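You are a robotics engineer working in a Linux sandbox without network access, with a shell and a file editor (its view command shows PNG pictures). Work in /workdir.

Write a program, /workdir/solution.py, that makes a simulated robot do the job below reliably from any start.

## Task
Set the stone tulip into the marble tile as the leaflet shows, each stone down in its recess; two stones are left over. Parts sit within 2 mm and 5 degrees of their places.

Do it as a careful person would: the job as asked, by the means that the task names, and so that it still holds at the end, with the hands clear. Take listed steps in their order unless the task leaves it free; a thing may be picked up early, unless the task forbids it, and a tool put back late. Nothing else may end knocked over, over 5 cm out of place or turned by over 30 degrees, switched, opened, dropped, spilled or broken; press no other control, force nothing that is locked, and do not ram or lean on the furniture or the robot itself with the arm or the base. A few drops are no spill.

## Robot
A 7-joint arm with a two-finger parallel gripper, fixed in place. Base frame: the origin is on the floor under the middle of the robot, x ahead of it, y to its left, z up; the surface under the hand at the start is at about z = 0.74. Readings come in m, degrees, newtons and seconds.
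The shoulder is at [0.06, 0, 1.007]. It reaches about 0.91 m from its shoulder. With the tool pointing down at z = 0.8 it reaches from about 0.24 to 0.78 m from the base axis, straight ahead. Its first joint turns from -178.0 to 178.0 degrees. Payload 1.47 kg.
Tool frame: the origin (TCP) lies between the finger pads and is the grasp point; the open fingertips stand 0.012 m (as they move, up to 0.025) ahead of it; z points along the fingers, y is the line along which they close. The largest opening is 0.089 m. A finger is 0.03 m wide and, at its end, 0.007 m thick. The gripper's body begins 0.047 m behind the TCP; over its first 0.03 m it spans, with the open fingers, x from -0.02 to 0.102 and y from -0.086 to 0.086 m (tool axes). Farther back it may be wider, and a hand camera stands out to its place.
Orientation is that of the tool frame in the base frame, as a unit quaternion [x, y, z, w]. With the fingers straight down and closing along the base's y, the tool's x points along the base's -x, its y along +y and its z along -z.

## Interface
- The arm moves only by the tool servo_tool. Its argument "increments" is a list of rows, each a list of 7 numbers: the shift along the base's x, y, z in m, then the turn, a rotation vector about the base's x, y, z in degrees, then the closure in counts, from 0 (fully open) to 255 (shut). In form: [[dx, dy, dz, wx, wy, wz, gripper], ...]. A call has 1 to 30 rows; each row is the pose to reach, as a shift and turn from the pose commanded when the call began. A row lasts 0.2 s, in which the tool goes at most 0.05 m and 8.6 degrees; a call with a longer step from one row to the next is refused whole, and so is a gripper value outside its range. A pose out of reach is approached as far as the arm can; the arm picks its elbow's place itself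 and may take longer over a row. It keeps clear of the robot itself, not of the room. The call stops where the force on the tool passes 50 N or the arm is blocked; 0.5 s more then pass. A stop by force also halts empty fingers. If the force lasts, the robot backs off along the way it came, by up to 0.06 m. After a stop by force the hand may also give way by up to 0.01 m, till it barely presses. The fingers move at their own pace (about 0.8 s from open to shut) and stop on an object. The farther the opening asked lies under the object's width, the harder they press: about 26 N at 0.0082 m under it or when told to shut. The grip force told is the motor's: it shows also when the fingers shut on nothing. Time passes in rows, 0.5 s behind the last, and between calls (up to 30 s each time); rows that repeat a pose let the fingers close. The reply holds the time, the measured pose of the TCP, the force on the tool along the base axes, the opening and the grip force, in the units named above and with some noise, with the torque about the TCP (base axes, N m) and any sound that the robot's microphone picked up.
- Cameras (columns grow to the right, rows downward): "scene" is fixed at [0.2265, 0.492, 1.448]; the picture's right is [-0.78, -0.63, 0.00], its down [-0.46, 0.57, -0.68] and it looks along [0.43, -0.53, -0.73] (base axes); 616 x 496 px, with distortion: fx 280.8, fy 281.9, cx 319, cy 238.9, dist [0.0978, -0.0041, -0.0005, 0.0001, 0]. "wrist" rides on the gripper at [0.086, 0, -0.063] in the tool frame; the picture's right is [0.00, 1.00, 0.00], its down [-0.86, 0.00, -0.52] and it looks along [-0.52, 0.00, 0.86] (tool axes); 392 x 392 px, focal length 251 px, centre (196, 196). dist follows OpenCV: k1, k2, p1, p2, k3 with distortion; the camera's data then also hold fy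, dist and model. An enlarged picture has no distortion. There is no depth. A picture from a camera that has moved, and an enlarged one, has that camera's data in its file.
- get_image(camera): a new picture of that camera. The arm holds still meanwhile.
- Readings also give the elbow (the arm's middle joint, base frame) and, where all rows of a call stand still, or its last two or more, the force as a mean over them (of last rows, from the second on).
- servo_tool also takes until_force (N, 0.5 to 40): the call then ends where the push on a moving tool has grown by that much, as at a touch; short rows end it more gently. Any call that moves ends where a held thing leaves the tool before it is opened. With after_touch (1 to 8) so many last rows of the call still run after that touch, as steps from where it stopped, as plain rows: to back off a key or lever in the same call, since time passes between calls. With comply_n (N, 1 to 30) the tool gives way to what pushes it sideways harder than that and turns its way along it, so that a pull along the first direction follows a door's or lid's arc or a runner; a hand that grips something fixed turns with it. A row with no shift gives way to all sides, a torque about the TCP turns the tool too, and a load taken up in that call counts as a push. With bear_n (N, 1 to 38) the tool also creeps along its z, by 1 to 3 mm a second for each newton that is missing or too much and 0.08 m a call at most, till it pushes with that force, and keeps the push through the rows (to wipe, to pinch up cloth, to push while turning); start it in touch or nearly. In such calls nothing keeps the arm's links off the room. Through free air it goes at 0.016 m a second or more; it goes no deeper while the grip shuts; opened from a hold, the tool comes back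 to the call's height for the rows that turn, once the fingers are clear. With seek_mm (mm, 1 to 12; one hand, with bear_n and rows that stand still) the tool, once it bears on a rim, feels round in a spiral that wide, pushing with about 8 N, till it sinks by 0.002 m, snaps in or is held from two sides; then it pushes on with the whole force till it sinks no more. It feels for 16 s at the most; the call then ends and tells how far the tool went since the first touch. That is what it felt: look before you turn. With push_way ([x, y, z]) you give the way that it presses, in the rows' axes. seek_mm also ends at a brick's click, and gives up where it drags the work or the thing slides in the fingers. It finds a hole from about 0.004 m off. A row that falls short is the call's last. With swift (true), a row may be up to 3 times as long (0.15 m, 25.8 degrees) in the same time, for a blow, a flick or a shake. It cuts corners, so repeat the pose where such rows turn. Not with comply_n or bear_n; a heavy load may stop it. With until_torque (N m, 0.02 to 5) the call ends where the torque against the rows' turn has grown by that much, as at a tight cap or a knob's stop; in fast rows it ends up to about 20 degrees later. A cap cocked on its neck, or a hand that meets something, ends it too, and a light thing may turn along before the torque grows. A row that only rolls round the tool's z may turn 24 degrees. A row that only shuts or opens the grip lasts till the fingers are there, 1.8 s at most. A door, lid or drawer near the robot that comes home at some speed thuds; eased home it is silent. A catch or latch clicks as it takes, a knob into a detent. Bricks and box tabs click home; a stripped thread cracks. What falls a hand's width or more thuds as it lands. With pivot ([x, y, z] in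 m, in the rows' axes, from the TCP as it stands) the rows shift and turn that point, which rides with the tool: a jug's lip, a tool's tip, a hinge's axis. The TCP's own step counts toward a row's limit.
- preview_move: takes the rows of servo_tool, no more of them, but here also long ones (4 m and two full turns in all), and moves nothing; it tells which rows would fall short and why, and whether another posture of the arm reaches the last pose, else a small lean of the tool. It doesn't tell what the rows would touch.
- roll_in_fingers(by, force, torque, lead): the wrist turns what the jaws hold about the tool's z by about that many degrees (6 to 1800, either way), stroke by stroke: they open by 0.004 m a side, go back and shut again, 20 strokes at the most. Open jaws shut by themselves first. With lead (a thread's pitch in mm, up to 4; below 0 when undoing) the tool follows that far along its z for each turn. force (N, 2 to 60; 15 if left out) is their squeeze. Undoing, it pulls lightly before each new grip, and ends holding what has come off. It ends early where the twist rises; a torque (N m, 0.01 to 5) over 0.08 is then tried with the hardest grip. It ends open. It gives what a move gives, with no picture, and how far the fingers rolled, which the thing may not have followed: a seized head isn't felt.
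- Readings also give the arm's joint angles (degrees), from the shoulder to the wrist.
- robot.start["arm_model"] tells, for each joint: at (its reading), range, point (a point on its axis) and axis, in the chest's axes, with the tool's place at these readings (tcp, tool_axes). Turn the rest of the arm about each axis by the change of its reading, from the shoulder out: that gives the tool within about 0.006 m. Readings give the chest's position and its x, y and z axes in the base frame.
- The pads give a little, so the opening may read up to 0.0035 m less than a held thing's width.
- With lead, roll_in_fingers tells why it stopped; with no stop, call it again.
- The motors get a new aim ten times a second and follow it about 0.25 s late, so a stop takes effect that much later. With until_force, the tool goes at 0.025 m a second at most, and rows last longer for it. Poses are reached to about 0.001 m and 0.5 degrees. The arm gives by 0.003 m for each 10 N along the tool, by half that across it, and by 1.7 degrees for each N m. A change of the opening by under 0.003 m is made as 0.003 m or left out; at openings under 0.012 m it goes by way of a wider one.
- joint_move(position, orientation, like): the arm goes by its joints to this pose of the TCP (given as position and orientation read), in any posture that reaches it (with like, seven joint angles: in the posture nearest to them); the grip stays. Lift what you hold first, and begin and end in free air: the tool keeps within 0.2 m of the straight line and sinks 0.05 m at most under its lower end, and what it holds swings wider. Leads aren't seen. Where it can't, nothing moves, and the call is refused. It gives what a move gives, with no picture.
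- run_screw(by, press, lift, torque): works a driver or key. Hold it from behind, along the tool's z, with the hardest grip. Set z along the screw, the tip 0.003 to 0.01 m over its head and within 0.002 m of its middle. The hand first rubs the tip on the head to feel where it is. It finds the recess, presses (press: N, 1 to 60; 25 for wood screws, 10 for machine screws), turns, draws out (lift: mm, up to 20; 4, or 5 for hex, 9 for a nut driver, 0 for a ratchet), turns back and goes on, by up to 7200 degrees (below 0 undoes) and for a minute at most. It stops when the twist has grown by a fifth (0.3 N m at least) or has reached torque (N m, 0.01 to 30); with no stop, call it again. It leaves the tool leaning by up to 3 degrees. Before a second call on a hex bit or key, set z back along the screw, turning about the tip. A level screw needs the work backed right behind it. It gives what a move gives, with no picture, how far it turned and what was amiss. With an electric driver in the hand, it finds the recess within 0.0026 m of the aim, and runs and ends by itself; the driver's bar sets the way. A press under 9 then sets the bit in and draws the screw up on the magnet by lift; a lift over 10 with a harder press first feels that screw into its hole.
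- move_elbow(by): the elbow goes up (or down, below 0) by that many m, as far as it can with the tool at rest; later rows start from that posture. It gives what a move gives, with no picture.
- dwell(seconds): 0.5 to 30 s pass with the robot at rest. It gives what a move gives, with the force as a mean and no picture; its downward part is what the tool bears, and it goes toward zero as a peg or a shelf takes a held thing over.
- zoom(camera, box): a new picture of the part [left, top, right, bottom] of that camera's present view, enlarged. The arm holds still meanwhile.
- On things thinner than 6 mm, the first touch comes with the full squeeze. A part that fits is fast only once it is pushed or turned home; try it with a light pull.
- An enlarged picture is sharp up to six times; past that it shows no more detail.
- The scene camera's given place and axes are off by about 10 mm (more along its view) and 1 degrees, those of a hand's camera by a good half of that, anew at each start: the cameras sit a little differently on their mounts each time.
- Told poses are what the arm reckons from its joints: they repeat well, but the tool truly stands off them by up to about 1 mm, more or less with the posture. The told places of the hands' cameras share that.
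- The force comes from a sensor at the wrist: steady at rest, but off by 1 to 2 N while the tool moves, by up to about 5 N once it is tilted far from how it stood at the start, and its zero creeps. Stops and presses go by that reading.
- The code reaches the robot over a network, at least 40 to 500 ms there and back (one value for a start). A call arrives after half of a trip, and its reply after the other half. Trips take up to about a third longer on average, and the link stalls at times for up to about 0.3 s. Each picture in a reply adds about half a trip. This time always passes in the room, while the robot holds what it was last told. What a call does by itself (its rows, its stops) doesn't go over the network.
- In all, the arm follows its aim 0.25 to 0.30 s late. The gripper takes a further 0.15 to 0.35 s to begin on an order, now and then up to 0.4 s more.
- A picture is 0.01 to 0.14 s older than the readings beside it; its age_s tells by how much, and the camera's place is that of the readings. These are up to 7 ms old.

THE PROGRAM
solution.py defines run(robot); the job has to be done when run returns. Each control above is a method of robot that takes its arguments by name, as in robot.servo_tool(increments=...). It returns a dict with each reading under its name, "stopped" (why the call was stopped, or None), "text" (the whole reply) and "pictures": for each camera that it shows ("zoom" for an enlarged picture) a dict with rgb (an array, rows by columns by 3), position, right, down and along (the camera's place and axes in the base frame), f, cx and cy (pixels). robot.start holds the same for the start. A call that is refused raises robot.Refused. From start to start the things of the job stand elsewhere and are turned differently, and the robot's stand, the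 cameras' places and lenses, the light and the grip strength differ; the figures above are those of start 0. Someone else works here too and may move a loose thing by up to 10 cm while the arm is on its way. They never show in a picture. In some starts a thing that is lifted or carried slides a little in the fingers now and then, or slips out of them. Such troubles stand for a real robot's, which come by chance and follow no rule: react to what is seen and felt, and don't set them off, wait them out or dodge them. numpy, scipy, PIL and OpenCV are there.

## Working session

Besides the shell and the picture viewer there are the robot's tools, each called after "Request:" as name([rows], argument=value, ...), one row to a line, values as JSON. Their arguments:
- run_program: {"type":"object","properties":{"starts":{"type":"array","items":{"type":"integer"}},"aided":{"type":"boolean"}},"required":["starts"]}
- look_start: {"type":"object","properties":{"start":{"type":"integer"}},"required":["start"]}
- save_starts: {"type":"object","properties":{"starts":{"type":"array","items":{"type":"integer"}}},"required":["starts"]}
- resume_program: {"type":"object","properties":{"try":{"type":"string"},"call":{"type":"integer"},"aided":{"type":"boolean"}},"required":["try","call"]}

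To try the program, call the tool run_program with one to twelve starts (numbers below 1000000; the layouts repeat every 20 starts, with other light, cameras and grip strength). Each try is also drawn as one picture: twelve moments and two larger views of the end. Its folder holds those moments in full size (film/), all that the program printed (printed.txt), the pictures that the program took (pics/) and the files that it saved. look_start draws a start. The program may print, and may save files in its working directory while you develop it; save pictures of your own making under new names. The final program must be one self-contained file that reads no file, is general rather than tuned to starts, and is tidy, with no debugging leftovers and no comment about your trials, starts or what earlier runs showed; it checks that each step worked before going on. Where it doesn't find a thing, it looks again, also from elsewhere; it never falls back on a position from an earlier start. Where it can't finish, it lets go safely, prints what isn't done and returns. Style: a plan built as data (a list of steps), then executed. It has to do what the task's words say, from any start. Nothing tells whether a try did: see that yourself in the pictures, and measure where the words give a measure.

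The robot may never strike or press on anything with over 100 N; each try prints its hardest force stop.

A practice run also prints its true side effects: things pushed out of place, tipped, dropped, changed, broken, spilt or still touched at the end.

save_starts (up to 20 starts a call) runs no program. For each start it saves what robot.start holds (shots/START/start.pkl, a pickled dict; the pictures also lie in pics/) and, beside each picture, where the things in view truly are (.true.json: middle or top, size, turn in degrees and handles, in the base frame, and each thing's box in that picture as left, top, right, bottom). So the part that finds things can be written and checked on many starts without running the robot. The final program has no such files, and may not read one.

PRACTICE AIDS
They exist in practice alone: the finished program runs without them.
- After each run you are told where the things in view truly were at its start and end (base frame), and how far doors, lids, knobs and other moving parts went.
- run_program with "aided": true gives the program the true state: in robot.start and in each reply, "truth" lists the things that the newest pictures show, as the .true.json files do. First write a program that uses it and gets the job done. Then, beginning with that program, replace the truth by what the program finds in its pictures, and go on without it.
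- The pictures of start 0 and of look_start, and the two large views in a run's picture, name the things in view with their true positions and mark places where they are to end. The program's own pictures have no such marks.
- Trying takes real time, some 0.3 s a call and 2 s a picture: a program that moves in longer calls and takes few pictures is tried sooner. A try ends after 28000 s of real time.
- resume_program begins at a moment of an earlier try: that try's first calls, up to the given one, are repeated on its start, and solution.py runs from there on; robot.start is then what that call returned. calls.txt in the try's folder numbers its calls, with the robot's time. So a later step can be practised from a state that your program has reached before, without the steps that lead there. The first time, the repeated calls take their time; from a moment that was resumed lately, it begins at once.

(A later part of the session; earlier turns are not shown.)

```bash
cd /workdir && cat src/1_model.py src/2_vision.py
```

```text
"""Set the stone tulip into the marble tile, in the order of the leaflet.

Poses are 4x4 matrices in the base frame.  The "hand" frame is the tool frame turned upright:
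z points up the fingers, x toward the wrist camera, and the jaws close along y.  A stone's frame
lies in the middle of its underside, the tile's frame in the middle of its top.
"""
from contextlib import suppress
from dataclasses import dataclass
from functools import cached_property, partial

import cv2
import numpy as np
from numpy.linalg import inv, norm
from scipy.ndimage import gaussian_filter1d
from scipy.optimize import least_squares
from scipy.spatial import ConvexHull
from scipy.spatial.transform import Rotation

MM = 0.001
UP = np.array([0.0, 0.0, 1.0])


class Setback(Exception):
    """A step did not work out; the message says what was seen or felt."""


# ---------------------------------------------------------------- geometry

def frame(x=0.0, y=0.0, z=0.0, yaw=0.0, pitch=0.0, roll=0.0):
    """A pose from metres and degrees; positive pitch raises the x axis."""
    pose = np.eye(4)
    pose[:3, :3] = Rotation.from_euler("ZYX", [yaw, -pitch, roll], degrees=True).as_matrix()
    pose[:3, 3] = x, y, z
    return pose


def numbers(pose):
    """The six arguments of frame() that give this pose."""
    yaw, pitch, roll = Rotation.from_matrix(pose[:3, :3]).as_euler("ZYX", degrees=True)
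    return np.array([*pose[:3, 3], yaw, -pitch, roll])


def apply(pose, points):
    return np.asarray(points, float) @ pose[:3, :3].T + pose[:3, 3]


def raised(pose, height):
    return frame(z=height) @ pose


def wrap(angle, period=360.0):
    return (angle + period / 2) % period - period / 2


def slant(pose):
    """Degrees between the pose's z axis and the vertical."""
    return np.degrees(np.arccos(np.clip(pose[2, 2], -1, 1)))


def turn_between(first, second):
    """The rotation vector (degrees, base axes) that leads from one pose to another."""
    return Rotation.from_matrix(second[:3, :3] @ first[:3, :3].T).as_rotvec(degrees=True)


def at_height(outline, z):
    return np.column_stack([outline, np.broadcast_to(z, len(outline))])


def box(xs, ys, zs):
    return np.stack(np.meshgrid(xs, ys, zs), -1).reshape(-1, 3)


def mirrored(right_half):
    """An anticlockwise outline (m) from its right half (mm), listed bottom to top."""
    half = np.array(right_half, float) * MM
    return np.vstack([half, half[::-1] * [-1, 1]])


def lens(width, length):
    return mirrored([(width / 2 * (1 - 0.9 * t * t), length / 2 * t) for t in np.linspace(-1, 1, 7)])


def disc(radius):
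    angles = np.radians(np.arange(-78.75, 90, 22.5))
    return mirrored(radius * np.column_stack([np.cos(angles), np.sin(angles)]))


def area(outline):
    return cv2.contourArea((outline / MM).astype(np.float32)) * MM ** 2


def centroid(outline):
    moments = cv2.moments((outline / MM).astype(np.float32))
    return np.array([moments["m10"], moments["m01"]]) / moments["m00"] * MM


def along_polygon(corners, spacing):
    """Points spread along a closed polygon, clear of its corners, and the tangents there."""
    points, tangents = [], []
    for start, end in zip(corners, np.roll(corners, -1, axis=0)):
        side = end - start
        count = max(1, int(norm(side) / spacing))
        points += [start + side * (k + 1) / (count + 1) for k in range(count)]
        tangents += [side / norm(side)] * count
    return np.array(points), np.array(tangents)


def along_outline(outline, spacing):
    """Points spread along a level outline, and the outward normals there."""
    points, tangents = along_polygon(at_height(outline, 0.0), spacing)
    return points, np.cross(tangents, UP)


# ---------------------------------------------------------------- the kit and the plan

@dataclass(frozen=True, eq=False)
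class Kind:
    name: str
    outline: np.ndarray
    symmetry: float     # the least turn, in degrees, that maps the outline on itself
    hue: float          # in degrees; None for black
    grips: tuple        # firm grips: where the hand's origin lies (x, y in mm) and its heading


@dataclass(frozen=True)
class Step:
    name: str
    kind: Kind
    x: float            # the recess in the tile's frame, in mm and degrees
    y: float
    turn: float

    def seat(self, tile):
        """The pose of the stone when it is down in this recess."""
        return tile @ frame(self.x * MM, self.y * MM, -RECESS_DEPTH, self.turn)


STONE_HEIGHT, STONE_BEVEL = 13 * MM, 0.8 * MM
RECESS_DEPTH, RECESS_PLAY, RECESS_BEVEL = 5 * MM, 0.5 * MM, 1 * MM
TILE_OUTLINE, TILE_HEIGHT = mirrored([(120, -100), (120, 100)]), 18 * MM
LEAFLET_LEAN, LEAFLET_HEIGHT = 22.0, 0.28
ROUGH_TABLE_HEIGHT, TABLE_COLOUR = 0.74, (0.87, 1.0, 0.87)

VASE = Kind("blue vase", mirrored([(12, -18), (22, -2), (22, 8), (16, 18)]), 360, 228,
            ((0, 0, 0), (0, 3, 90)))
LEAF = Kind("green leaf", lens(20, 58), 180, 141, ((0, 0, 90),))
PETAL = Kind("red petal", lens(24, 52), 180, 5, ((0, 0, 90),))
TEARDROP = Kind("orange teardrop",
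                mirrored([(3.7, -22), (9, -18), (11, -11), (10.1, -0.5), (6.6, 11), (1.1, 22)]),
                360, 33, ((0, -6, 90),))
ROUND = Kind("teal round", disc(12), 22.5, 174, tuple((0, 0, k * 22.5) for k in range(8)))
SQUARE = Kind("purple square", mirrored([(9, -11), (11, -9), (11, 9), (9, 11)]), 90, 273,
              ((0, 0, 0), (0, 0, 90)))
SPARE_PETAL = Kind("yellow petal", lens(24, 52), 180, 53, ())
SPARE_ROUND = Kind("black round", disc(12), 22.5, None, ())
KINDS = (VASE, LEAF, PETAL, TEARDROP, ROUND, SQUARE, SPARE_PETAL, SPARE_ROUND)

PLAN = [
    Step("vase", VASE, 0, -68, 0),
    Step("left leaf", LEAF, -44, -18, 52),
    Step("right leaf", LEAF, 44, -18, -52),
    Step("middle petal", PETAL, 0, 60, 0),
    Step("left teardrop", TEARDROP, -41, 48, 24),
    Step("right teardrop", TEARDROP, 41, 48, -24),
    Step("left round", ROUND, -91, 46, 0),
    Step("right round", ROUND, 91, 46, 0),
    Step("left square", SQUARE, -84, -64, 45),
    Step("right square", SQUARE, 84, -64, 45),
]


def prism(kind):
    return np.vstack([at_height(kind.outline, 0.0), at_height(kind.outline, STONE_HEIGHT)])


def middle_of(kind, pose):
    return apply(pose, [*centroid(kind.outline), STONE_HEIGHT / 2])


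def bevelled_prism(kind):
    face = kind.outline * (1 - 2 * STONE_BEVEL / np.ptp(kind.outline, axis=0))
    return np.vstack([at_height(face, 0.0), at_height(kind.outline, STONE_BEVEL),
                      at_height(kind.outline, STONE_HEIGHT - STONE_BEVEL), at_height(face, STONE_HEIGHT)])


# ---------------------------------------------------------------- the hand's build

FULL_OPENING = 0.0887
FINGER_HALF_WIDTH = 15 * MM
PAD_GIVE = 0.45 * MM
TOOL_TO_HAND = frame(roll=180)


def fingertip_drop(opening):
    """How far the fingertips stand ahead of the hand's origin at this opening."""
    return np.interp(opening / MM, [0, 22, 33, 44, 54, 68, 89],
                     [24.2, 25, 24.7, 23.5, 22.3, 19.4, 12.2]) * MM


def finger_hulls(opening):
    """Convex bodies that enclose the fingers and their links, in the hand's frame."""
    tip, inner = -fingertip_drop(opening), opening / 2
    finger = [(inner, tip), (inner + 0.009, tip), (inner + 0.015, tip + 0.012), (inner + 0.015, 0.045),
              (inner, 0.045)]
    link = [(inner, 0.012), (inner + 0.028, 0.012), (0.075, 0.045), (inner, 0.045)]
    return [np.array([(x, side * y, z) for x in (-0.016, 0.016) for y, z in section])
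            for side in (-1, 1) for section in (finger, link)]


def hand_probes(opening, drop):
    """Points on the fingers, between them and on the hand's body, for clearance checks."""
    inner = opening / 2
    width = np.linspace(-FINGER_HALF_WIDTH, FINGER_HALF_WIDTH, 7)
    tips = [0, inner / 2, inner, inner + 0.004, inner + 0.0075]
    shanks = [inner, inner + 0.007, inner + 0.013]
    half = np.vstack([box(width, tips, [-drop, 0.007 - drop]),
                      box(width, shanks, np.array([0.014, 0.022, 0.03, 0.04]) - drop),
                      box(np.linspace(-0.03, 0.115, 8), [0, 0.03, 0.06, 0.086], [0.04, 0.09, 0.15])])
    return np.vstack([half, half * [1, -1, 1]])


# ---------------------------------------------------------------- pictures

def camera_pose(picture):
    pose = np.eye(4)
    axes = np.column_stack([picture["right"], picture["down"], picture["along"]])
    pose[:3, :3] = Rotation.from_matrix(axes).as_matrix()
    pose[:3, 3] = picture["position"]
    return pose


class View:
    """A wrist picture, with the pose of the hand and the camera's mount on it."""

    def __init__(self, picture, hand, mount, opening, balance=1.0):
        self.rgb = np.minimum(picture["rgb"] * balance, 255).astype(np.float32)
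        self.focal = picture["f"]
        self.centre = np.array([picture["cx"], picture["cy"]]) - 0.5
        self.hand, self.mount, self.opening = hand, mount, opening

    @property
    def camera(self):
        return self.hand @ self.mount

    def project(self, points):
        local = apply(inv(self.camera), points)
        return self.focal * local[..., :2] / np.maximum(local[..., 2:], 0.01) + self.centre

    def on_plane(self, pixels, height):
        """Where the rays through these pixels meet a level plane."""
        camera = self.camera
        rays = at_height((np.atleast_2d(pixels) - self.centre) / self.focal, 1.0) @ camera[:3, :3].T
        return camera[:3, 3] + rays * (height - camera[2, 3]) / np.minimum(rays[:, 2:], -0.05)

    def open_pixels(self, hidden=()):
        """1 where the picture is covered neither by a finger nor by a given convex body."""
        mask = np.ones(self.rgb.shape[:2], np.uint8)
        for body in hidden:
            corners = cv2.convexHull(np.round(self.project(body)).astype(np.int32))
            cv2.fillConvexPoly(mask, corners, 0)
            cv2.polylines(mask, [corners], True, 0, 5)
        return mask

    def fingers(self):
        return [apply(self.hand, hull) for hull in finger_hulls(self.opening)]

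    def sample(self, image, pixels):
        return cv2.remap(image, pixels.astype(np.float32), None, cv2.INTER_LINEAR)

    def sight(self, hidden=()):
        """This view with the mask of what neither the fingers nor the given bodies cover."""
        return self, self.open_pixels([*self.fingers(), *hidden])

    @cached_property
    def colours(self):
        return Colours(self)

    def pixels_across(self, length, point):
        return length / apply(inv(self.camera), point)[2] * self.focal


class Grid:
    """A level raster: rows run along the base's y, columns along its x."""

    def __init__(self, corner, size, cell):
        self.corner, self.cell = np.array(corner, float), cell
        self.shape = (int(size[1] / cell), int(size[0] / cell))

    def points(self, height):
        rows, columns = np.indices(self.shape)
        return np.dstack([self.place(np.dstack([columns, rows])), np.full(self.shape, height)])

    def place(self, cells):
        return self.corner + np.asarray(cells) * self.cell

    def cells(self, points):
        return np.round((np.asarray(points)[..., :2] - self.corner) / self.cell).astype(np.int32)

    def read(self, raster, points):
        cells = np.clip(self.cells(points), 0, [self.shape[1] - 1, self.shape[0] - 1])
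        return raster[cells[..., 1], cells[..., 0]]

    def fill(self, raster, points, value):
        cv2.fillConvexPoly(raster, cv2.convexHull(self.cells(points)), value)


# ---------------------------------------------------------------- fitting a model to edges

def stone_edges(kind, sunk=False, jaws=None):
    """A function that gives points and tangents on a level stone's edges, as seen from an eye.

    A `sunk` stone has its lower edges hidden; `jaws` is the line along which pads press on it.
    """
    points, normals = along_outline(kind.outline, 1.6 * MM)
    shoulder = points + (STONE_HEIGHT - STONE_BEVEL) * UP
    crown = points + STONE_HEIGHT * UP - STONE_BEVEL * normals
    if jaws is not None:
        spans = points @ jaws
        covered = spans - np.clip(spans, spans.min() + PAD_GIVE, spans.max() - PAD_GIVE)
        shoulder += np.outer(np.abs(covered), UP) - np.outer(covered, jaws)

    def visible(eye):
        sight = (eye - points) / norm(eye - points, axis=1, keepdims=True)
        facing = np.sum(sight * normals, axis=1)
        top = np.where((facing + sight[:, 2] < 0)[:, None], crown, shoulder)
        foot, bevel = (facing > 0.2) & (not sunk), (facing > 0.4) & (jaws is not None)
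        return (np.vstack([top, points[foot] + STONE_BEVEL * UP, crown[bevel]]),
                np.cross(UP, np.vstack([normals, normals[foot], normals[bevel]])))
    return visible


def stone_contour(kind):
    """Like stone_edges, for a stone in any attitude, but only the edges that bound its image."""
    corners = bevelled_prism(kind)

    def visible(eye):
        rays = Rotation.align_vectors([UP], [-eye])[0].apply(corners - eye)
        return along_polygon(corners[ConvexHull(rays[:, :2] / rays[:, 2:]).vertices], 1.6 * MM)
    return visible


def tile_edges(empty_steps):
    """The tile's rim and its empty recesses; the tangents have the white marble on their left."""
    rim, rim_normals = along_outline(TILE_OUTLINE, 5 * MM)
    points, normals = [np.zeros((0, 3))], [np.zeros((0, 3))]
    for step in empty_steps:
        pose = frame(step.x * MM, step.y * MM, 0, step.turn)
        outline, outward = along_outline(step.kind.outline, 3 * MM)
        points.append(apply(pose, outline + RECESS_PLAY * outward))
        normals.append(outward @ pose[:3, :3].T)
    points, normals = np.vstack(points), np.vstack(normals)

    def visible(eye):
        bevel_hidden = (np.sum((eye - points) * (UP - normals), axis=1) < 0)[:, None]
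        brink = points + RECESS_BEVEL * np.where(bevel_hidden, normals, -UP)
        return np.vstack([rim, brink]), np.cross(UP, np.vstack([rim_normals, -normals]))
    return visible


def edge_candidates(view, mask, model, pose, reach, bright_inside):
    """Search across each visible model edge for steps in the picture.

    Gives, for each edge point, how it moves with the six numbers of the pose, and the offsets
    and strengths of the four clearest steps.  Offsets are in metres across the line of sight.
    """
    local, tangents = model(apply(inv(pose), view.camera[:3, 3]))
    points = apply(pose, local)
    pixels = view.project(points)
    ahead = view.project(apply(pose, local + 0.5 * MM * tangents)) - pixels
    across = np.column_stack([-ahead[:, 1], ahead[:, 0]]) / (norm(ahead, axis=1, keepdims=True) + 1e-9)
    pixel_size = apply(inv(view.camera), points)[:, 2] / view.focal
    seen = view.sample(mask, pixels[None])[0] > 0
    seen &= np.all((pixels > 3) & (pixels < np.array(mask.shape[::-1]) - 4), axis=1)
    if not seen.any():
        return np.zeros((0, 6)), np.zeros((0, 4)), np.zeros((0, 4)), np.zeros(0)
    local, pixels, ahead, across, pixel_size = (a[seen] for a in (local, pixels, ahead, across, pixel_size))

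    span = int(reach / np.median(pixel_size)) + 5
< truncated lines 379-405 >
...e visible model edges that the pictures confirm


def best_fit(fits):
    return max(fits, key=lambda fit: fit.support)


def fit_edges(sights, model, guess, spread, reach, bright_inside=False, starts=40):
    """Move a model from `guess` onto the edges in the pictures.

    `sights` pairs views with masks of their usable pixels; `spread` tells how far each of the
    six numbers of the pose may plausibly be off, and `reach` how far the edges may be.
    """
    spread = np.array(spread, float) * [MM, MM, MM, 1, 1, 1]
    scatter = np.random.default_rng(0).normal(size=(starts, 6)) * np.arange(starts)[:, None].clip(0, 1)
    pose, support = guess, 0.0
    for search, trials in ((reach, scatter), (reach / 3, scatter[:starts // 4 + 1] / 4), (MM, scatter[:1])):
        found = [edge_candidates(view, mask, model, pose, search, bright_inside) for view, mask in sights]
        motion, offsets, strength, pixel_size = (np.concatenate(a) for a in zip(*found))
        if len(motion) < 15:
            return Fit(guess, 0.0)
        motion = motion * spread
        tolerance = np.hypot(0.25 * MM, 0.5 * pixel_size)
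        trust = 16 / len(motion) / (0.5 * tolerance) ** 2
        drift = numbers(inv(guess) @ pose) / spread
        steps = trials.copy()
        for width in np.r_[np.geomspace(search / 4, 0.05 * MM, 9), 0, 0]:
            gaps = offsets - (steps @ motion.T)[..., None]
            match = strength * np.exp(-0.5 * gaps ** 2 / (tolerance[:, None] ** 2 + width ** 2))
            gaps = np.take_along_axis(gaps, match.argmax(2)[..., None], axis=2)[..., 0]
            match = match.max(2)
            weighted = (match * trust)[..., None] * motion
            normal = weighted.transpose(0, 2, 1) @ motion + np.eye(6)
            pull = np.sum(weighted * gaps[..., None], axis=1) - (steps + drift)
            steps += np.linalg.solve(normal, pull[..., None])[..., 0]
        best = np.argmax(match.mean(1) - 0.004 * np.sum((steps + drift) ** 2, axis=1))
        pose, support = pose @ frame(*steps[best] * spread), match[best].mean()
    return Fit(pose, support)


# ---------------------------------------------------------------- finding things

def spot_tile(view, height):
    """The level pose at which the tile's pattern matches the picture best, and the match."""
    cell = 3 * MM
    grid = Grid(view.camera[:2, 3] - 0.6, (1.2, 1.2), cell)
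    whiteness = cv2.GaussianBlur(view.rgb.min(2), (0, 0), 0.8)
    pixels = view.project(grid.points(height))
    usable = view.sample(view.sight()[1], pixels) > 0
    flat = np.where(usable, view.sample(whiteness, pixels), np.median(whiteness)).astype(np.float32)
    flat += np.random.default_rng(0).normal(0, 2, flat.shape).astype(np.float32)
    stamp = Grid((-0.165, -0.165), (0.333, 0.333), cell)
    best = (-1.0, None)
    for yaw in range(0, 360, 4):
        pattern = np.zeros(stamp.shape, np.float32)
        stamp.fill(pattern, apply(frame(yaw=yaw), at_height(TILE_OUTLINE, 0.0)), 1.0)
        for step in PLAN:
            stamp.fill(pattern, apply(step.seat(frame(yaw=yaw)), prism(step.kind)), -1.0)
        _, score, _, corner = cv2.minMaxLoc(cv2.matchTemplate(flat, pattern, cv2.TM_CCOEFF_NORMED))
        if score > best[0]:
            best = (score, frame(*(grid.place(corner) - stamp.corner), height, yaw))
    return Fit(best[1], best[0])


def measure_tile(view, height):
    """The empty tile's full pose as one picture shows it, however far the camera's mount is off."""
    fit = best_fit(spot_tile(view, height + rise) for rise in np.linspace(-0.036, 0.036, 7))
    for spread, reach in (((4, 4, 4, 2, 1, 1), 10 * MM), ((4, 4, 4, 2, 2, 2), 3 * MM)):
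        fit = fit_edges([view.sight()], tile_edges(PLAN), fit.pose, spread, reach, bright_inside=True)
    return fit


class Colours:
    """Tells the table, paper and the kinds of stone apart in one picture."""

    def __init__(self, view):
        smooth = cv2.GaussianBlur(view.rgb, (0, 0), 0.7) / 255
        self.hue, self.saturation, self.value = np.moveaxis(cv2.cvtColor(smooth, cv2.COLOR_RGB2HSV), -1, 0)
        self.usable = view.sight()[1] > 0
        self.greenish = self.usable & (abs(self.hue - 120) < 70) & (abs(self.saturation - 0.21) < 0.15)
        redness = smooth[..., 0] / (smooth[..., 1] + 0.01)
        if self.greenish.mean() > 0.05:
            self.table_value, table_redness = np.median(self.value[self.greenish]), np.median(redness[self.greenish])
        else:
            self.table_value, table_redness = 0.5 * np.median(self.value), 0.85 * np.median(redness)
        self.redder_than_table = redness > table_redness + 0.08
        middle = view.on_plane(np.array(self.hue.shape) / 2, ROUGH_TABLE_HEIGHT)[0]
        window = 2 * int(np.clip(view.pixels_across(0.045, middle), 10, 100)) + 1
        self.surroundings = cv2.medianBlur((255 * self.value).astype(np.uint8), window) / 255
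        self.bright = self.value > 1.25 * np.maximum(self.surroundings, self.table_value)

    def bare(self):
        return self.greenish & ~self.redder_than_table & (self.value > 0.5 * self.table_value)

    def paper(self):
        return self.usable & self.redder_than_table & (self.value > 1.25 * self.table_value) & (self.saturation < 0.35)

    def stone(self, kind):
        """A stone's lit top: vivid, or in glare pale but brighter than its surroundings."""
        if kind.hue is None:
            return self.usable & (self.value < 0.65 * np.minimum(self.surroundings, self.table_value))
        vivid = (self.saturation > (0.24 if kind.hue > 200 else 0.42)) & (self.value > 0.7 * self.table_value)
        glaring = self.bright & (self.saturation > (0.24 if kind.hue < 90 else 0.08))
        return self.usable & (abs(wrap(self.hue - kind.hue)) < 27) & (vivid | glaring)

    def burnt_out(self):
        """What is so bright that it may be orange although it shows as yellow or white."""
        return self.usable & self.bright & (self.value > 0.9) & ((self.hue < 70) | (self.saturation < 0.08))

    def whole_stone(self, kind):
        """Its shaded sides as well."""
        return self.stone(kind) | self.usable & (abs(wrap(self.hue - kind.hue)) < 20) & (self.saturation > 0.45)

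    def tinted(self, kind):
        """Whatever may belong to such a stone, also where it pales against the marble."""
        saturation, value = (0.24, 0.8) if kind.hue < 90 else (0.1, 0.4)
        pale = (self.saturation > saturation) & (self.value > value * self.surroundings)
        return self.whole_stone(kind) | pale & (abs(wrap(self.hue - kind.hue)) < 30)

    def hue_doubt(self, kind, pixels):
        """How far these pixels' hue is from a kind's, or None if another kind explains it better.

        Overexposure turns orange into yellow, so that those two may both stay in doubt.
        """
        if kind.hue is None:
            return 0.0 if np.median(self.saturation[pixels]) < 0.3 else None
        hue = kind.hue + np.median(wrap(self.hue[pixels] - kind.hue))
        nearest = min(abs(wrap(hue - other.hue)) for other in KINDS if other.hue is not None)
        overexposed = kind is TEARDROP and hue > kind.hue and np.median(self.value[pixels]) > 0.95
        return abs(hue - kind.hue) / 10 if overexposed or abs(hue - kind.hue) < nearest + 2 else None


def white_balance(view):
    """The gains for red, green and blue that give the table in this picture its plain colour."""
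    if view.colours.greenish.mean() < 0.1:
        return 1.0
    gains = TABLE_COLOUR / view.rgb[view.colours.greenish].mean(0)
    return gains / gains.min()


@dataclass(eq=False)
class Patch:
    """Something of a stone's colour and size that lies on the table or on the tile."""
    kind: Kind
    outline: np.ndarray
    top: float
    doubt: float        # grows as its hue and size differ from those of its kind; 0 once examined

    @property
    def middle(self):
        return centroid(self.outline)


def blobs(mask, grain):
    """The outlines of the areas in a mask that are wider than `grain` pixels."""
    kernel = cv2.getStructuringElement(cv2.MORPH_ELLIPSE, (2 * int(grain / 2) + 1,) * 2)
    mask = cv2.morphologyEx(mask.astype(np.uint8), cv2.MORPH_OPEN, kernel)
    return cv2.findContours(mask, cv2.RETR_EXTERNAL, cv2.CHAIN_APPROX_NONE)[0]


def spot_stones(view, table):
    """The patches of every kind in a picture of the table."""
    colours, patches = view.colours, []
    for kind in KINDS:
        mask = colours.stone(kind)
        if kind is TEARDROP:
            mask |= colours.burnt_out() & table.off_tile(view, 0.012)
        for contour in blobs(mask, 3):
            if len(contour) < 14 or contour.min() == 0 or contour.max() == len(view.rgb) - 1:
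                continue
            hull = cv2.convexHull(contour)[:, 0]
            top = table.floor_under(view.on_plane(hull.mean(0), table.height + TILE_HEIGHT)[0]) + STONE_HEIGHT
            outline = view.on_plane(hull, top - STONE_BEVEL)[:, :2]
            size = area(outline) / area(kind.outline)
            inside = cv2.drawContours(np.zeros(view.rgb.shape[:2], np.uint8), [contour], 0, 1, cv2.FILLED)
            doubt = colours.hue_doubt(kind, inside > 0)
            if doubt is not None and doubt < 5 and 0.3 < size < 2.6 and np.ptp(outline, axis=0).max() < 0.08:
                patches.append(Patch(kind, outline, top, doubt + abs(np.log(size))))
    return patches


def silhouette(view, kind, target, table):
    """The convex outline, in pixels, of a stone of this kind near the target, or None."""
    colours = view.colours
    unset = view.open_pixels([apply(step.seat(table.tile), prism(step.kind)) for step in table.filled
                              if abs(wrap(step.kind.hue - kind.hue)) < 40]) > 0
    mask = np.where(table.off_tile(view, -MM), colours.whole_stone(kind) | colours.bright, colours.tinted(kind))
    aim = tuple(map(float, view.project(target)))
    near = [contour for contour in blobs(mask & unset & colours.usable, view.pixels_across(2 * MM, target))
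            if cv2.pointPolygonTest(contour, aim, True) > -view.pixels_across(12 * MM, target)]
    if not near or sum(map(cv2.contourArea, near)) < view.pixels_across(8 * MM, target) ** 2:
        return None
    return cv2.convexHull(np.vstack(near))[:, 0].astype(float)


def shows_colour(view, kind, pose):
    """Whether a stone at this pose would be seen in its own colour."""
    inside = view.open_pixels([apply(pose, prism(kind))]) == 0
    return inside.any() and view.colours.tinted(kind)[inside].mean() > 0.12


def fit_lying_stone(view, kind, guess, reach=4 * MM):
    spread = (reach / MM / 2, reach / MM / 2, 0.4, 5, 0.2, 0.2)
    return fit_edges([view.sight()], stone_edges(kind), guess, spread, reach)


def search_lying_stone(view, kind, middle, floor):
    """The pose of a stone that lies flat with its middle about here, however it is turned."""
    count = int(np.ceil(kind.symmetry / 15))
    guesses = [frame(*middle, floor, yaw) @ frame(*-centroid(kind.outline))
               for yaw in np.arange(count) * kind.symmetry / count]
    return best_fit(fit_lying_stone(view, kind, guess, 7 * MM) for guess in guesses)


def search_any_attitude(views, outlines, kind):
    """The pose of a stone that may lean or stand on edge, from its silhouettes in several views.

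    Each line that touches a silhouette spans a plane that touches the stone.  For any attitude
    these planes fix the position; the attitudes that suit them best are then fitted to the edges.
    Glare and shade eat into silhouettes, so the stone is allowed to overhang them.
    """
    ways = disc(1000)
    normals, levels = [], []
    for view, outline in zip(views, outlines):
        reach = np.max((outline - view.centre) / view.focal @ ways.T, axis=0)
        planes = np.column_stack([ways, -reach]) @ view.camera[:3, :3].T
        normals.append(planes)
        levels.append(planes @ view.camera[:3, 3])
    normals, levels = np.vstack(normals), np.concatenate(levels)
    attitudes = Rotation.random(6000, 0).as_matrix()
    room = levels - np.max(normals @ attitudes @ prism(kind).T, axis=2)
    weights = np.ones_like(room)
    for _ in range(6):
        weighted = weights[:, None] * normals.T
        places = np.linalg.solve(weighted @ normals, weighted @ room[..., None])[..., 0]
        overhang = places @ normals.T - room
        weights = np.where(overhang > 0, 1, 3) / (MM + np.abs(overhang)) / (MM + overhang.clip(0))
    misfit = np.sum(np.where(overhang > 0, np.minimum(overhang, 2 * MM), -overhang), axis=1)
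    fits = []
    for index in np.argsort(misfit)[:24]:
        guess = frame(*places[index])
        guess[:3, :3] = attitudes[index]
        fits.append(fit_edges([view.sight() for view in views], stone_contour(kind), guess,
                              (2, 2, 2, 8, 8, 8), 6 * MM))
    return best_fit(fits)


def mottling(view, kind, pose):
    """The fine pattern in a stone's upper face, freed of shade and glare."""
    grid = Grid((-0.03, -0.03), (0.0606, 0.0606), 0.4 * MM)
    face = np.zeros(grid.shape, np.float32)
    grid.fill(face, kind.outline, 1.0)
    face = cv2.erode(face, cv2.getStructuringElement(cv2.MORPH_ELLIPSE, (9, 9)))

    def blurred(image, width):
        return cv2.GaussianBlur(image * face, (0, 0), width) / (cv2.GaussianBlur(face, (0, 0), width) + 1e-6)

    brightness = view.sample(view.rgb.mean(2), view.project(apply(pose, grid.points(STONE_HEIGHT))))
    pattern = blurred(np.log(brightness + 8), 1.2)
    for _ in range(2):
        pattern = (pattern - blurred(pattern, 4)) * face
    pattern = np.tanh(pattern / (1.5 * np.median(np.abs(pattern[face > 0])) + 1e-6))
    return pattern / (norm(pattern) + 1e-6)


def likeness(kind, first, second):
    """How well two mottlings agree, from 0 to 1, at the best of the turns that suit the outline."""
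    middle = (len(first) // 2,) * 2
    return max(np.sum(second * cv2.warpAffine(first, cv2.getRotationMatrix2D(middle, turn, 1), first.shape))
               for turn in np.arange(0.0, 360, 5 if kind is ROUND else kind.symmetry))


def calibrated_mount(views, tiles, touched_height):
    """The camera's true mount and the tile's pose, from views of the tile and a touch on it."""
    corners = at_height(TILE_OUTLINE, 0.0)
    seen = [apply(inv(view.camera) @ tile, corners) for view, tile in zip(views, tiles)]
    x, y, z, yaw = numbers(tiles[0])[:4]

    def unpack(guess):
        shift = guess * [MM, MM, MM, 1, 1, 1, MM, MM, MM, 1]
        return views[0].mount @ frame(*shift[:6]), frame(*(shift[6:] + [x, y, z, yaw]))

    def misfit(guess):
        mount, tile = unpack(guess)
        gaps = [apply(view.hand @ mount, points) - apply(tile, corners) for view, points in zip(views, seen)]
        touch = 0.0 if touched_height is None else 3 * (tile[2, 3] - touched_height)
        return np.r_[np.ravel(gaps) / MM, touch / MM, guess[:6] / 50]

    solution = least_squares(misfit, np.zeros(10))
    return *unpack(solution.x), np.abs(solution.fun[:-7]).max() * MM
```

```bash
cd /workdir && cat src/3_arm.py src/4_table.py
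```

```text
# ---------------------------------------------------------------- the arm

ROW_SECONDS = 0.2
WRIST_HEIGHT, WRIST_OFFSET = 0.247, 0.076       # from the hand's origin to the wrist's middle
WRIST_RANGE = (0.16, 0.6435)                    # the wrist's distance from the shoulder
CRAMPED = 0.24                                  # nearer than this, the elbow has to swing aside
TWIST_LIMIT = 150.0                             # of the hand's heading, from straight outward


class Arm:
    """Moves the hand, works the jaws and takes pictures."""

    def __init__(self, robot):
        self.robot = robot
        self.reading = robot.start
        self.aim = self.pose
        self.closure = 0
        self.shoulder = np.add(robot.start["chest position"], robot.start["arm_model"]["point"][0])
        self.lens = robot.start["pictures"]["wrist"]
        self.told_mount = inv(self.pose) @ camera_pose(self.lens)
        self.mount = self.told_mount
        self.balance = white_balance(View(self.lens, self.pose, self.mount, self.opening))

    @property
    def pose(self):
        tool = frame(*self.reading["position"])
        tool[:3, :3] = Rotation.from_quat(self.reading["orientation"]).as_matrix()
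        return tool @ TOOL_TO_HAND

    @property
    def opening(self):
        return self.reading["width"]

    def bearing(self, place):
        return np.degrees(np.arctan2(place[1] - self.shoulder[1], place[0] - self.shoulder[0]))

    def distance(self, place):
        return norm(np.asarray(place)[:2] - self.shoulder[:2])

    def polar(self, distance, bearing):
        return self.shoulder[:2] + distance * frame(yaw=bearing)[:2, 0]

    def twist(self, pose):
        return wrap(np.degrees(np.arctan2(pose[1, 0], pose[0, 0])) - self.bearing(pose[:3, 3]))

    def stretch(self, pose):
        to_shoulder = (self.shoulder - pose[:3, 3]) @ pose[:3, :3] - [0, 0, WRIST_HEIGHT]
        return np.hypot(norm(to_shoulder[:2]) - WRIST_OFFSET, to_shoulder[2])

    def reaches(self, pose):
        return WRIST_RANGE[0] < self.stretch(pose) < WRIST_RANGE[1] and abs(self.twist(pose)) < TWIST_LIMIT

    def is_wound_up(self):
        """Whether the joints have drifted so far round that they may soon meet their limits."""
        base, _, upper_arm, _, forearm, _, _ = self.reading["joint angles"]
        return abs(base - self.bearing(self.aim[:3, 3])) > 95 or abs(upper_arm) > 105 or abs(forearm) > 130

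    def course(self, start, goal):
        """The numbers of both poses, with headings between which the wrist can turn."""
        ends = np.array([numbers(start), numbers(goal)])
        ends[:, 3] = [self.bearing(pose[:3, 3]) + self.twist(pose) for pose in (start, goal)]
        return ends

    def rows(self, poses):
        return [[*map(float, pose[:3, 3] - self.aim[:3, 3]), *map(float, turn_between(self.aim, pose)),
                 self.closure] for pose in poses]

    def follow(self, poses, **options):
        """Run through these poses in one call; True if the hand got to the last of them."""
        start, goal = self.aim, poses[-1]
        self.reading = self.robot.servo_tool(increments=self.rows(poses), **options)
        here = self.pose
        arrived = (not self.reading["stopped"] and norm(here[:3, 3] - goal[:3, 3]) < 2.5 * MM
                   and norm(turn_between(here, goal)) < 1.2)
        way = goal[:3, 3] - start[:3, 3]
        if arrived:
            self.aim = goal.copy()
            self.aim[:3, 3] += 0.1 * (here[:3, 3] - goal[:3, 3])
        elif "until_force" in options and not self.reading["stopped"]:
            self.aim = goal.copy()
        elif "until_force" in options and norm(turn_between(here, goal)) < 0.6:
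            share = (here[:3, 3] - start[:3, 3]) @ way / (way @ way)
            self.aim = frame(*way * (share - 1)) @ goal
        else:
            self.aim = here
        return arrived

    def glide(self, goal, speed=0.2, tries=2):
        """Go through free air, starting and stopping softly."""
        for _ in range(tries):
            start, end = self.course(self.aim, goal)
            change = end - start
            count = 1.5 * max(norm(change[:3]) / (speed * ROW_SECONDS), np.abs(change[3:]).sum() / 8.2, 1)
            legs = int(np.ceil(count / 28))
            time = np.linspace(0, 1, int(np.ceil(count / legs)) + 1)[1:]
            eased = np.r_[time * time * (3 - 2 * time), 1]
            if all(self.follow([frame(*start + change * (leg + share) / legs) for share in eased])
                   for leg in range(legs)):
                return
            if self.reading["stopped"]:
                raise Setback(f"the move was {self.reading['stopped']}")
        raise Setback("the arm fell short of its goal")

    def feel(self, goal, force, step=1.5 * MM):
        """Creep to the goal; True if the hand got there without meeting that force."""
        start, end = self.course(self.aim, goal)
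        count = int(np.clip(norm(end[:3] - start[:3]) / step, 2, 29))
        shares = np.r_[np.linspace(0, 1, count + 1)[1:], 1]
        return self.follow([frame(*start + (end - start) * share) for share in shares], until_force=force)

    def set_jaws(self, opening):
        closure = int(round(255 * np.clip(1 - opening / FULL_OPENING, 0, 1)))
        if closure != self.closure:
            self.closure = closure
            self.follow([self.aim] * 5)

    def unwind(self, goal):
        """Take the plain elbow-up posture at this pose, from which every heading is in reach."""
        tool = goal @ TOOL_TO_HAND
        like = [self.bearing(goal[:3, 3]), 0, 0, 120, 0, 45, -self.twist(goal)]
        try:
            self.reading = self.robot.joint_move(
                position=tool[:3, 3].tolist(), orientation=Rotation.from_matrix(tool[:3, :3]).as_quat().tolist(),
                like=[float(angle) for angle in like])
            self.aim = goal if norm(self.pose[:3, 3] - goal[:3, 3]) < 2.5 * MM else self.pose
        except self.robot.Refused:
            self.glide(goal)
        if self.reading["stopped"]:
            raise Setback(f"the move was {self.reading['stopped']}")

    def look(self, target=None, size=None):
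        """A wrist picture; with a target, enlarged so that it spans about `size` there."""
        if target is None:
            picture = self.robot.get_image(camera="wrist")["pictures"]["wrist"]
        else:
            whole = View(self.lens, self.pose, self.mount, self.opening)
            full = len(whole.rgb)
            depth = apply(inv(whole.camera), target)[2]
            side = int(np.clip(size / depth * whole.focal, full / 5, full))
            left, top = (int(v) for v in np.clip(whole.project(target) - side / 2, 0, full - side))
            reply = self.robot.zoom(camera="wrist", box=[left, top, left + side, top + side])
            picture = reply["pictures"]["zoom"]
        return View(picture, camera_pose(picture) @ inv(self.told_mount), self.mount, self.opening, self.balance)


# ---------------------------------------------------------------- what lies on the table

class Table:
    """The map of the work surface: tile, loose stones, leaflet and free room."""

    grid = Grid((0.0, -0.8), (1.3, 1.8), 2 * MM)

    def __init__(self):
        self.height = ROUGH_TABLE_HEIGHT
        self.tile = None
        self.filled = []
        self.patches = []
        self.bare = np.zeros(self.grid.shape, bool)
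        self.leaflet = np.zeros(self.grid.shape, np.float32)

    @property
    def empty(self):
        return [step for step in PLAN if step not in self.filled]

    def on_tile(self, points, margin=0.0):
        local = apply(inv(self.tile), points)[..., :2]
        return np.all(np.abs(local) < TILE_OUTLINE.max(0) + margin, axis=-1)

    def off_tile(self, view, margin):
        """The pixels of a picture that don't show the tile."""
        rim = TILE_OUTLINE + margin * np.sign(TILE_OUTLINE)
        return view.open_pixels([apply(self.tile, np.vstack([at_height(rim, 0.0), at_height(rim, -TILE_HEIGHT)]))]) > 0

    def floor_under(self, point):
        return self.height + (TILE_HEIGHT if self.on_tile(point) else 0.0)

    def is_set(self, patch):
        return any(norm(middle_of(step.kind, step.seat(self.tile))[:2] - patch.middle) < 20 * MM
                   for step in self.filled if step.kind is patch.kind)

    def chart(self, views):
        """Draw the map anew from pictures that cover the table."""
        points = self.grid.points(self.height)
        seen, bare, paper = (np.zeros(self.grid.shape, np.float32) for _ in range(3))
        found = []
        for view in views:
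            colours, pixels = view.colours, view.project(points)
            for total, mask in ((seen, colours.usable), (bare, colours.bare()), (paper, colours.paper())):
                total += view.sample(mask.astype(np.float32), pixels)
            found += spot_stones(view, self)
        self.bare = cv2.medianBlur((bare > 0.5 * seen + 0.1).astype(np.uint8), 5) > 0
        self.chart_leaflet((paper > 0.5 * seen + 0.1) & ~self.on_tile(points, 0.03), points)

        self.patches = []
        for patch in sorted(found, key=lambda patch: (patch.kind.hue is None, patch.doubt)):
            is_shadow = patch.kind.hue is None and self.near(patch.middle, 0.028)
            is_known = any(other.kind is patch.kind for other in self.near(patch.middle, 0.018))
            if not is_shadow and not is_known and self.may_be_loose(patch):
                self.patches.append(patch)

    def chart_leaflet(self, paper, points):
        """The leaflet stands on the nearest long edge of a white area that has bare table in front."""
        paper = cv2.morphologyEx(paper.astype(np.uint8), cv2.MORPH_OPEN, np.ones((5, 5)))
        paper = cv2.morphologyEx(paper, cv2.MORPH_CLOSE, np.ones((9, 9)))
        contours = cv2.findContours(paper, cv2.RETR_EXTERNAL, cv2.CHAIN_APPROX_SIMPLE)[0]
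        edges = []
        for contour in contours:
            corners = self.grid.place(cv2.approxPolyDP(cv2.convexHull(contour), 3, True)[:, 0])
            for start, end in zip(corners, np.roll(corners, -1, axis=0)):
                length = norm(end - start)
                in_front = self.grid.read(self.bare, np.linspace(start, end) - [0.03, 0])
                if length > 0.2 and start[1] - end[1] > 0.8 * length and in_front.mean() > 0.25:
                    edges.append((norm(start + end), start, end))
        if edges:
            _, start, end = min(edges, key=lambda edge: edge[0])
            along = (end - start) / norm(end - start)
            sideways = (points[..., :2] - (start + end) / 2) @ along
            behind = (points[..., :2] - start) @ [-along[1], along[0]] + 5 * MM
            rise = np.clip(behind / np.tan(np.radians(LEAFLET_LEAN)), 0, LEAFLET_HEIGHT)
            self.leaflet = np.where(np.abs(sideways) < norm(end - start) / 2 + 0.01, rise, 0).astype(np.float32)

    def may_be_loose(self, patch):
        """Stones lie on the tile or on bare table, which the leaflet's drawings and pots do not."""
        if self.on_tile([*patch.middle, patch.top], 5 * MM):
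            return patch.kind.hue is not None and not self.is_set(patch)
        ring = np.vstack([patch.middle + disc(radius) for radius in (30, 38)])
        return self.grid.read(self.bare, ring).mean() > 0.4 and not self.grid.read(self.leaflet, patch.outline).any()

    def near(self, place, distance=0.015):
        return [patch for patch in self.patches if norm(patch.middle - place[:2]) < distance]

    def forget(self, place):
        gone = self.near(place)
        self.patches = [patch for patch in self.patches if patch not in gone]

    def note(self, kind, pose):
        """Enter a stone of known pose, in place of the patches that were it or its shadow."""
        body = apply(pose, prism(kind))
        outline = body[ConvexHull(body[:, :2]).vertices, :2]
        contour = outline.astype(np.float32)
        self.patches = [patch for patch in self.patches
                        if cv2.pointPolygonTest(contour, tuple(patch.middle), True) < -6 * MM]
        self.patches.append(Patch(kind, outline, body[:, 2].max(), doubt=0.0))

    def relief(self, without=None):
        """The height of whatever stands on each cell, leaving out the stone at `without`."""
        bodies = [(apply(self.tile, at_height(TILE_OUTLINE, 0.0)), TILE_HEIGHT)]
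        bodies += [(apply(step.seat(self.tile), prism(step.kind)), TILE_HEIGHT - RECESS_DEPTH + STONE_HEIGHT)
                   for step in self.filled]
        left_out = [] if without is None else self.near(without)
        bodies += [(patch.outline, patch.top - self.height) for patch in self.patches if patch not in left_out]
        relief = np.zeros(self.grid.shape, np.float32)
        for outline, height in sorted(bodies, key=lambda body: body[1]):
            self.grid.fill(relief, outline, float(height))
        return np.maximum(cv2.dilate(relief, np.ones((3, 3))), self.leaflet) + self.height

    def is_clear(self, relief, pose, probes):
        points = apply(pose, probes)
        return bool(np.all(points[:, 2] > self.grid.read(relief, points)))

    def free_spots(self, near, arm):
        """Places of bare table within easy reach, with room around them, nearest first."""
        taken = (self.relief() > self.height + MM) | ~self.bare
        room = cv2.distanceTransform((~taken).astype(np.uint8), cv2.DIST_L2, 3) * self.grid.cell
        spots = [arm.polar(distance, bearing) for distance in np.arange(0.42, 0.61, 0.02)
                 for bearing in range(-60, 80, 3)]
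        spots = [spot for spot in spots if self.grid.read(room, spot) > 0.035]
        return sorted(spots, key=lambda spot: (-min(self.grid.read(room, spot), 0.06), norm(spot - near[:2])))
```

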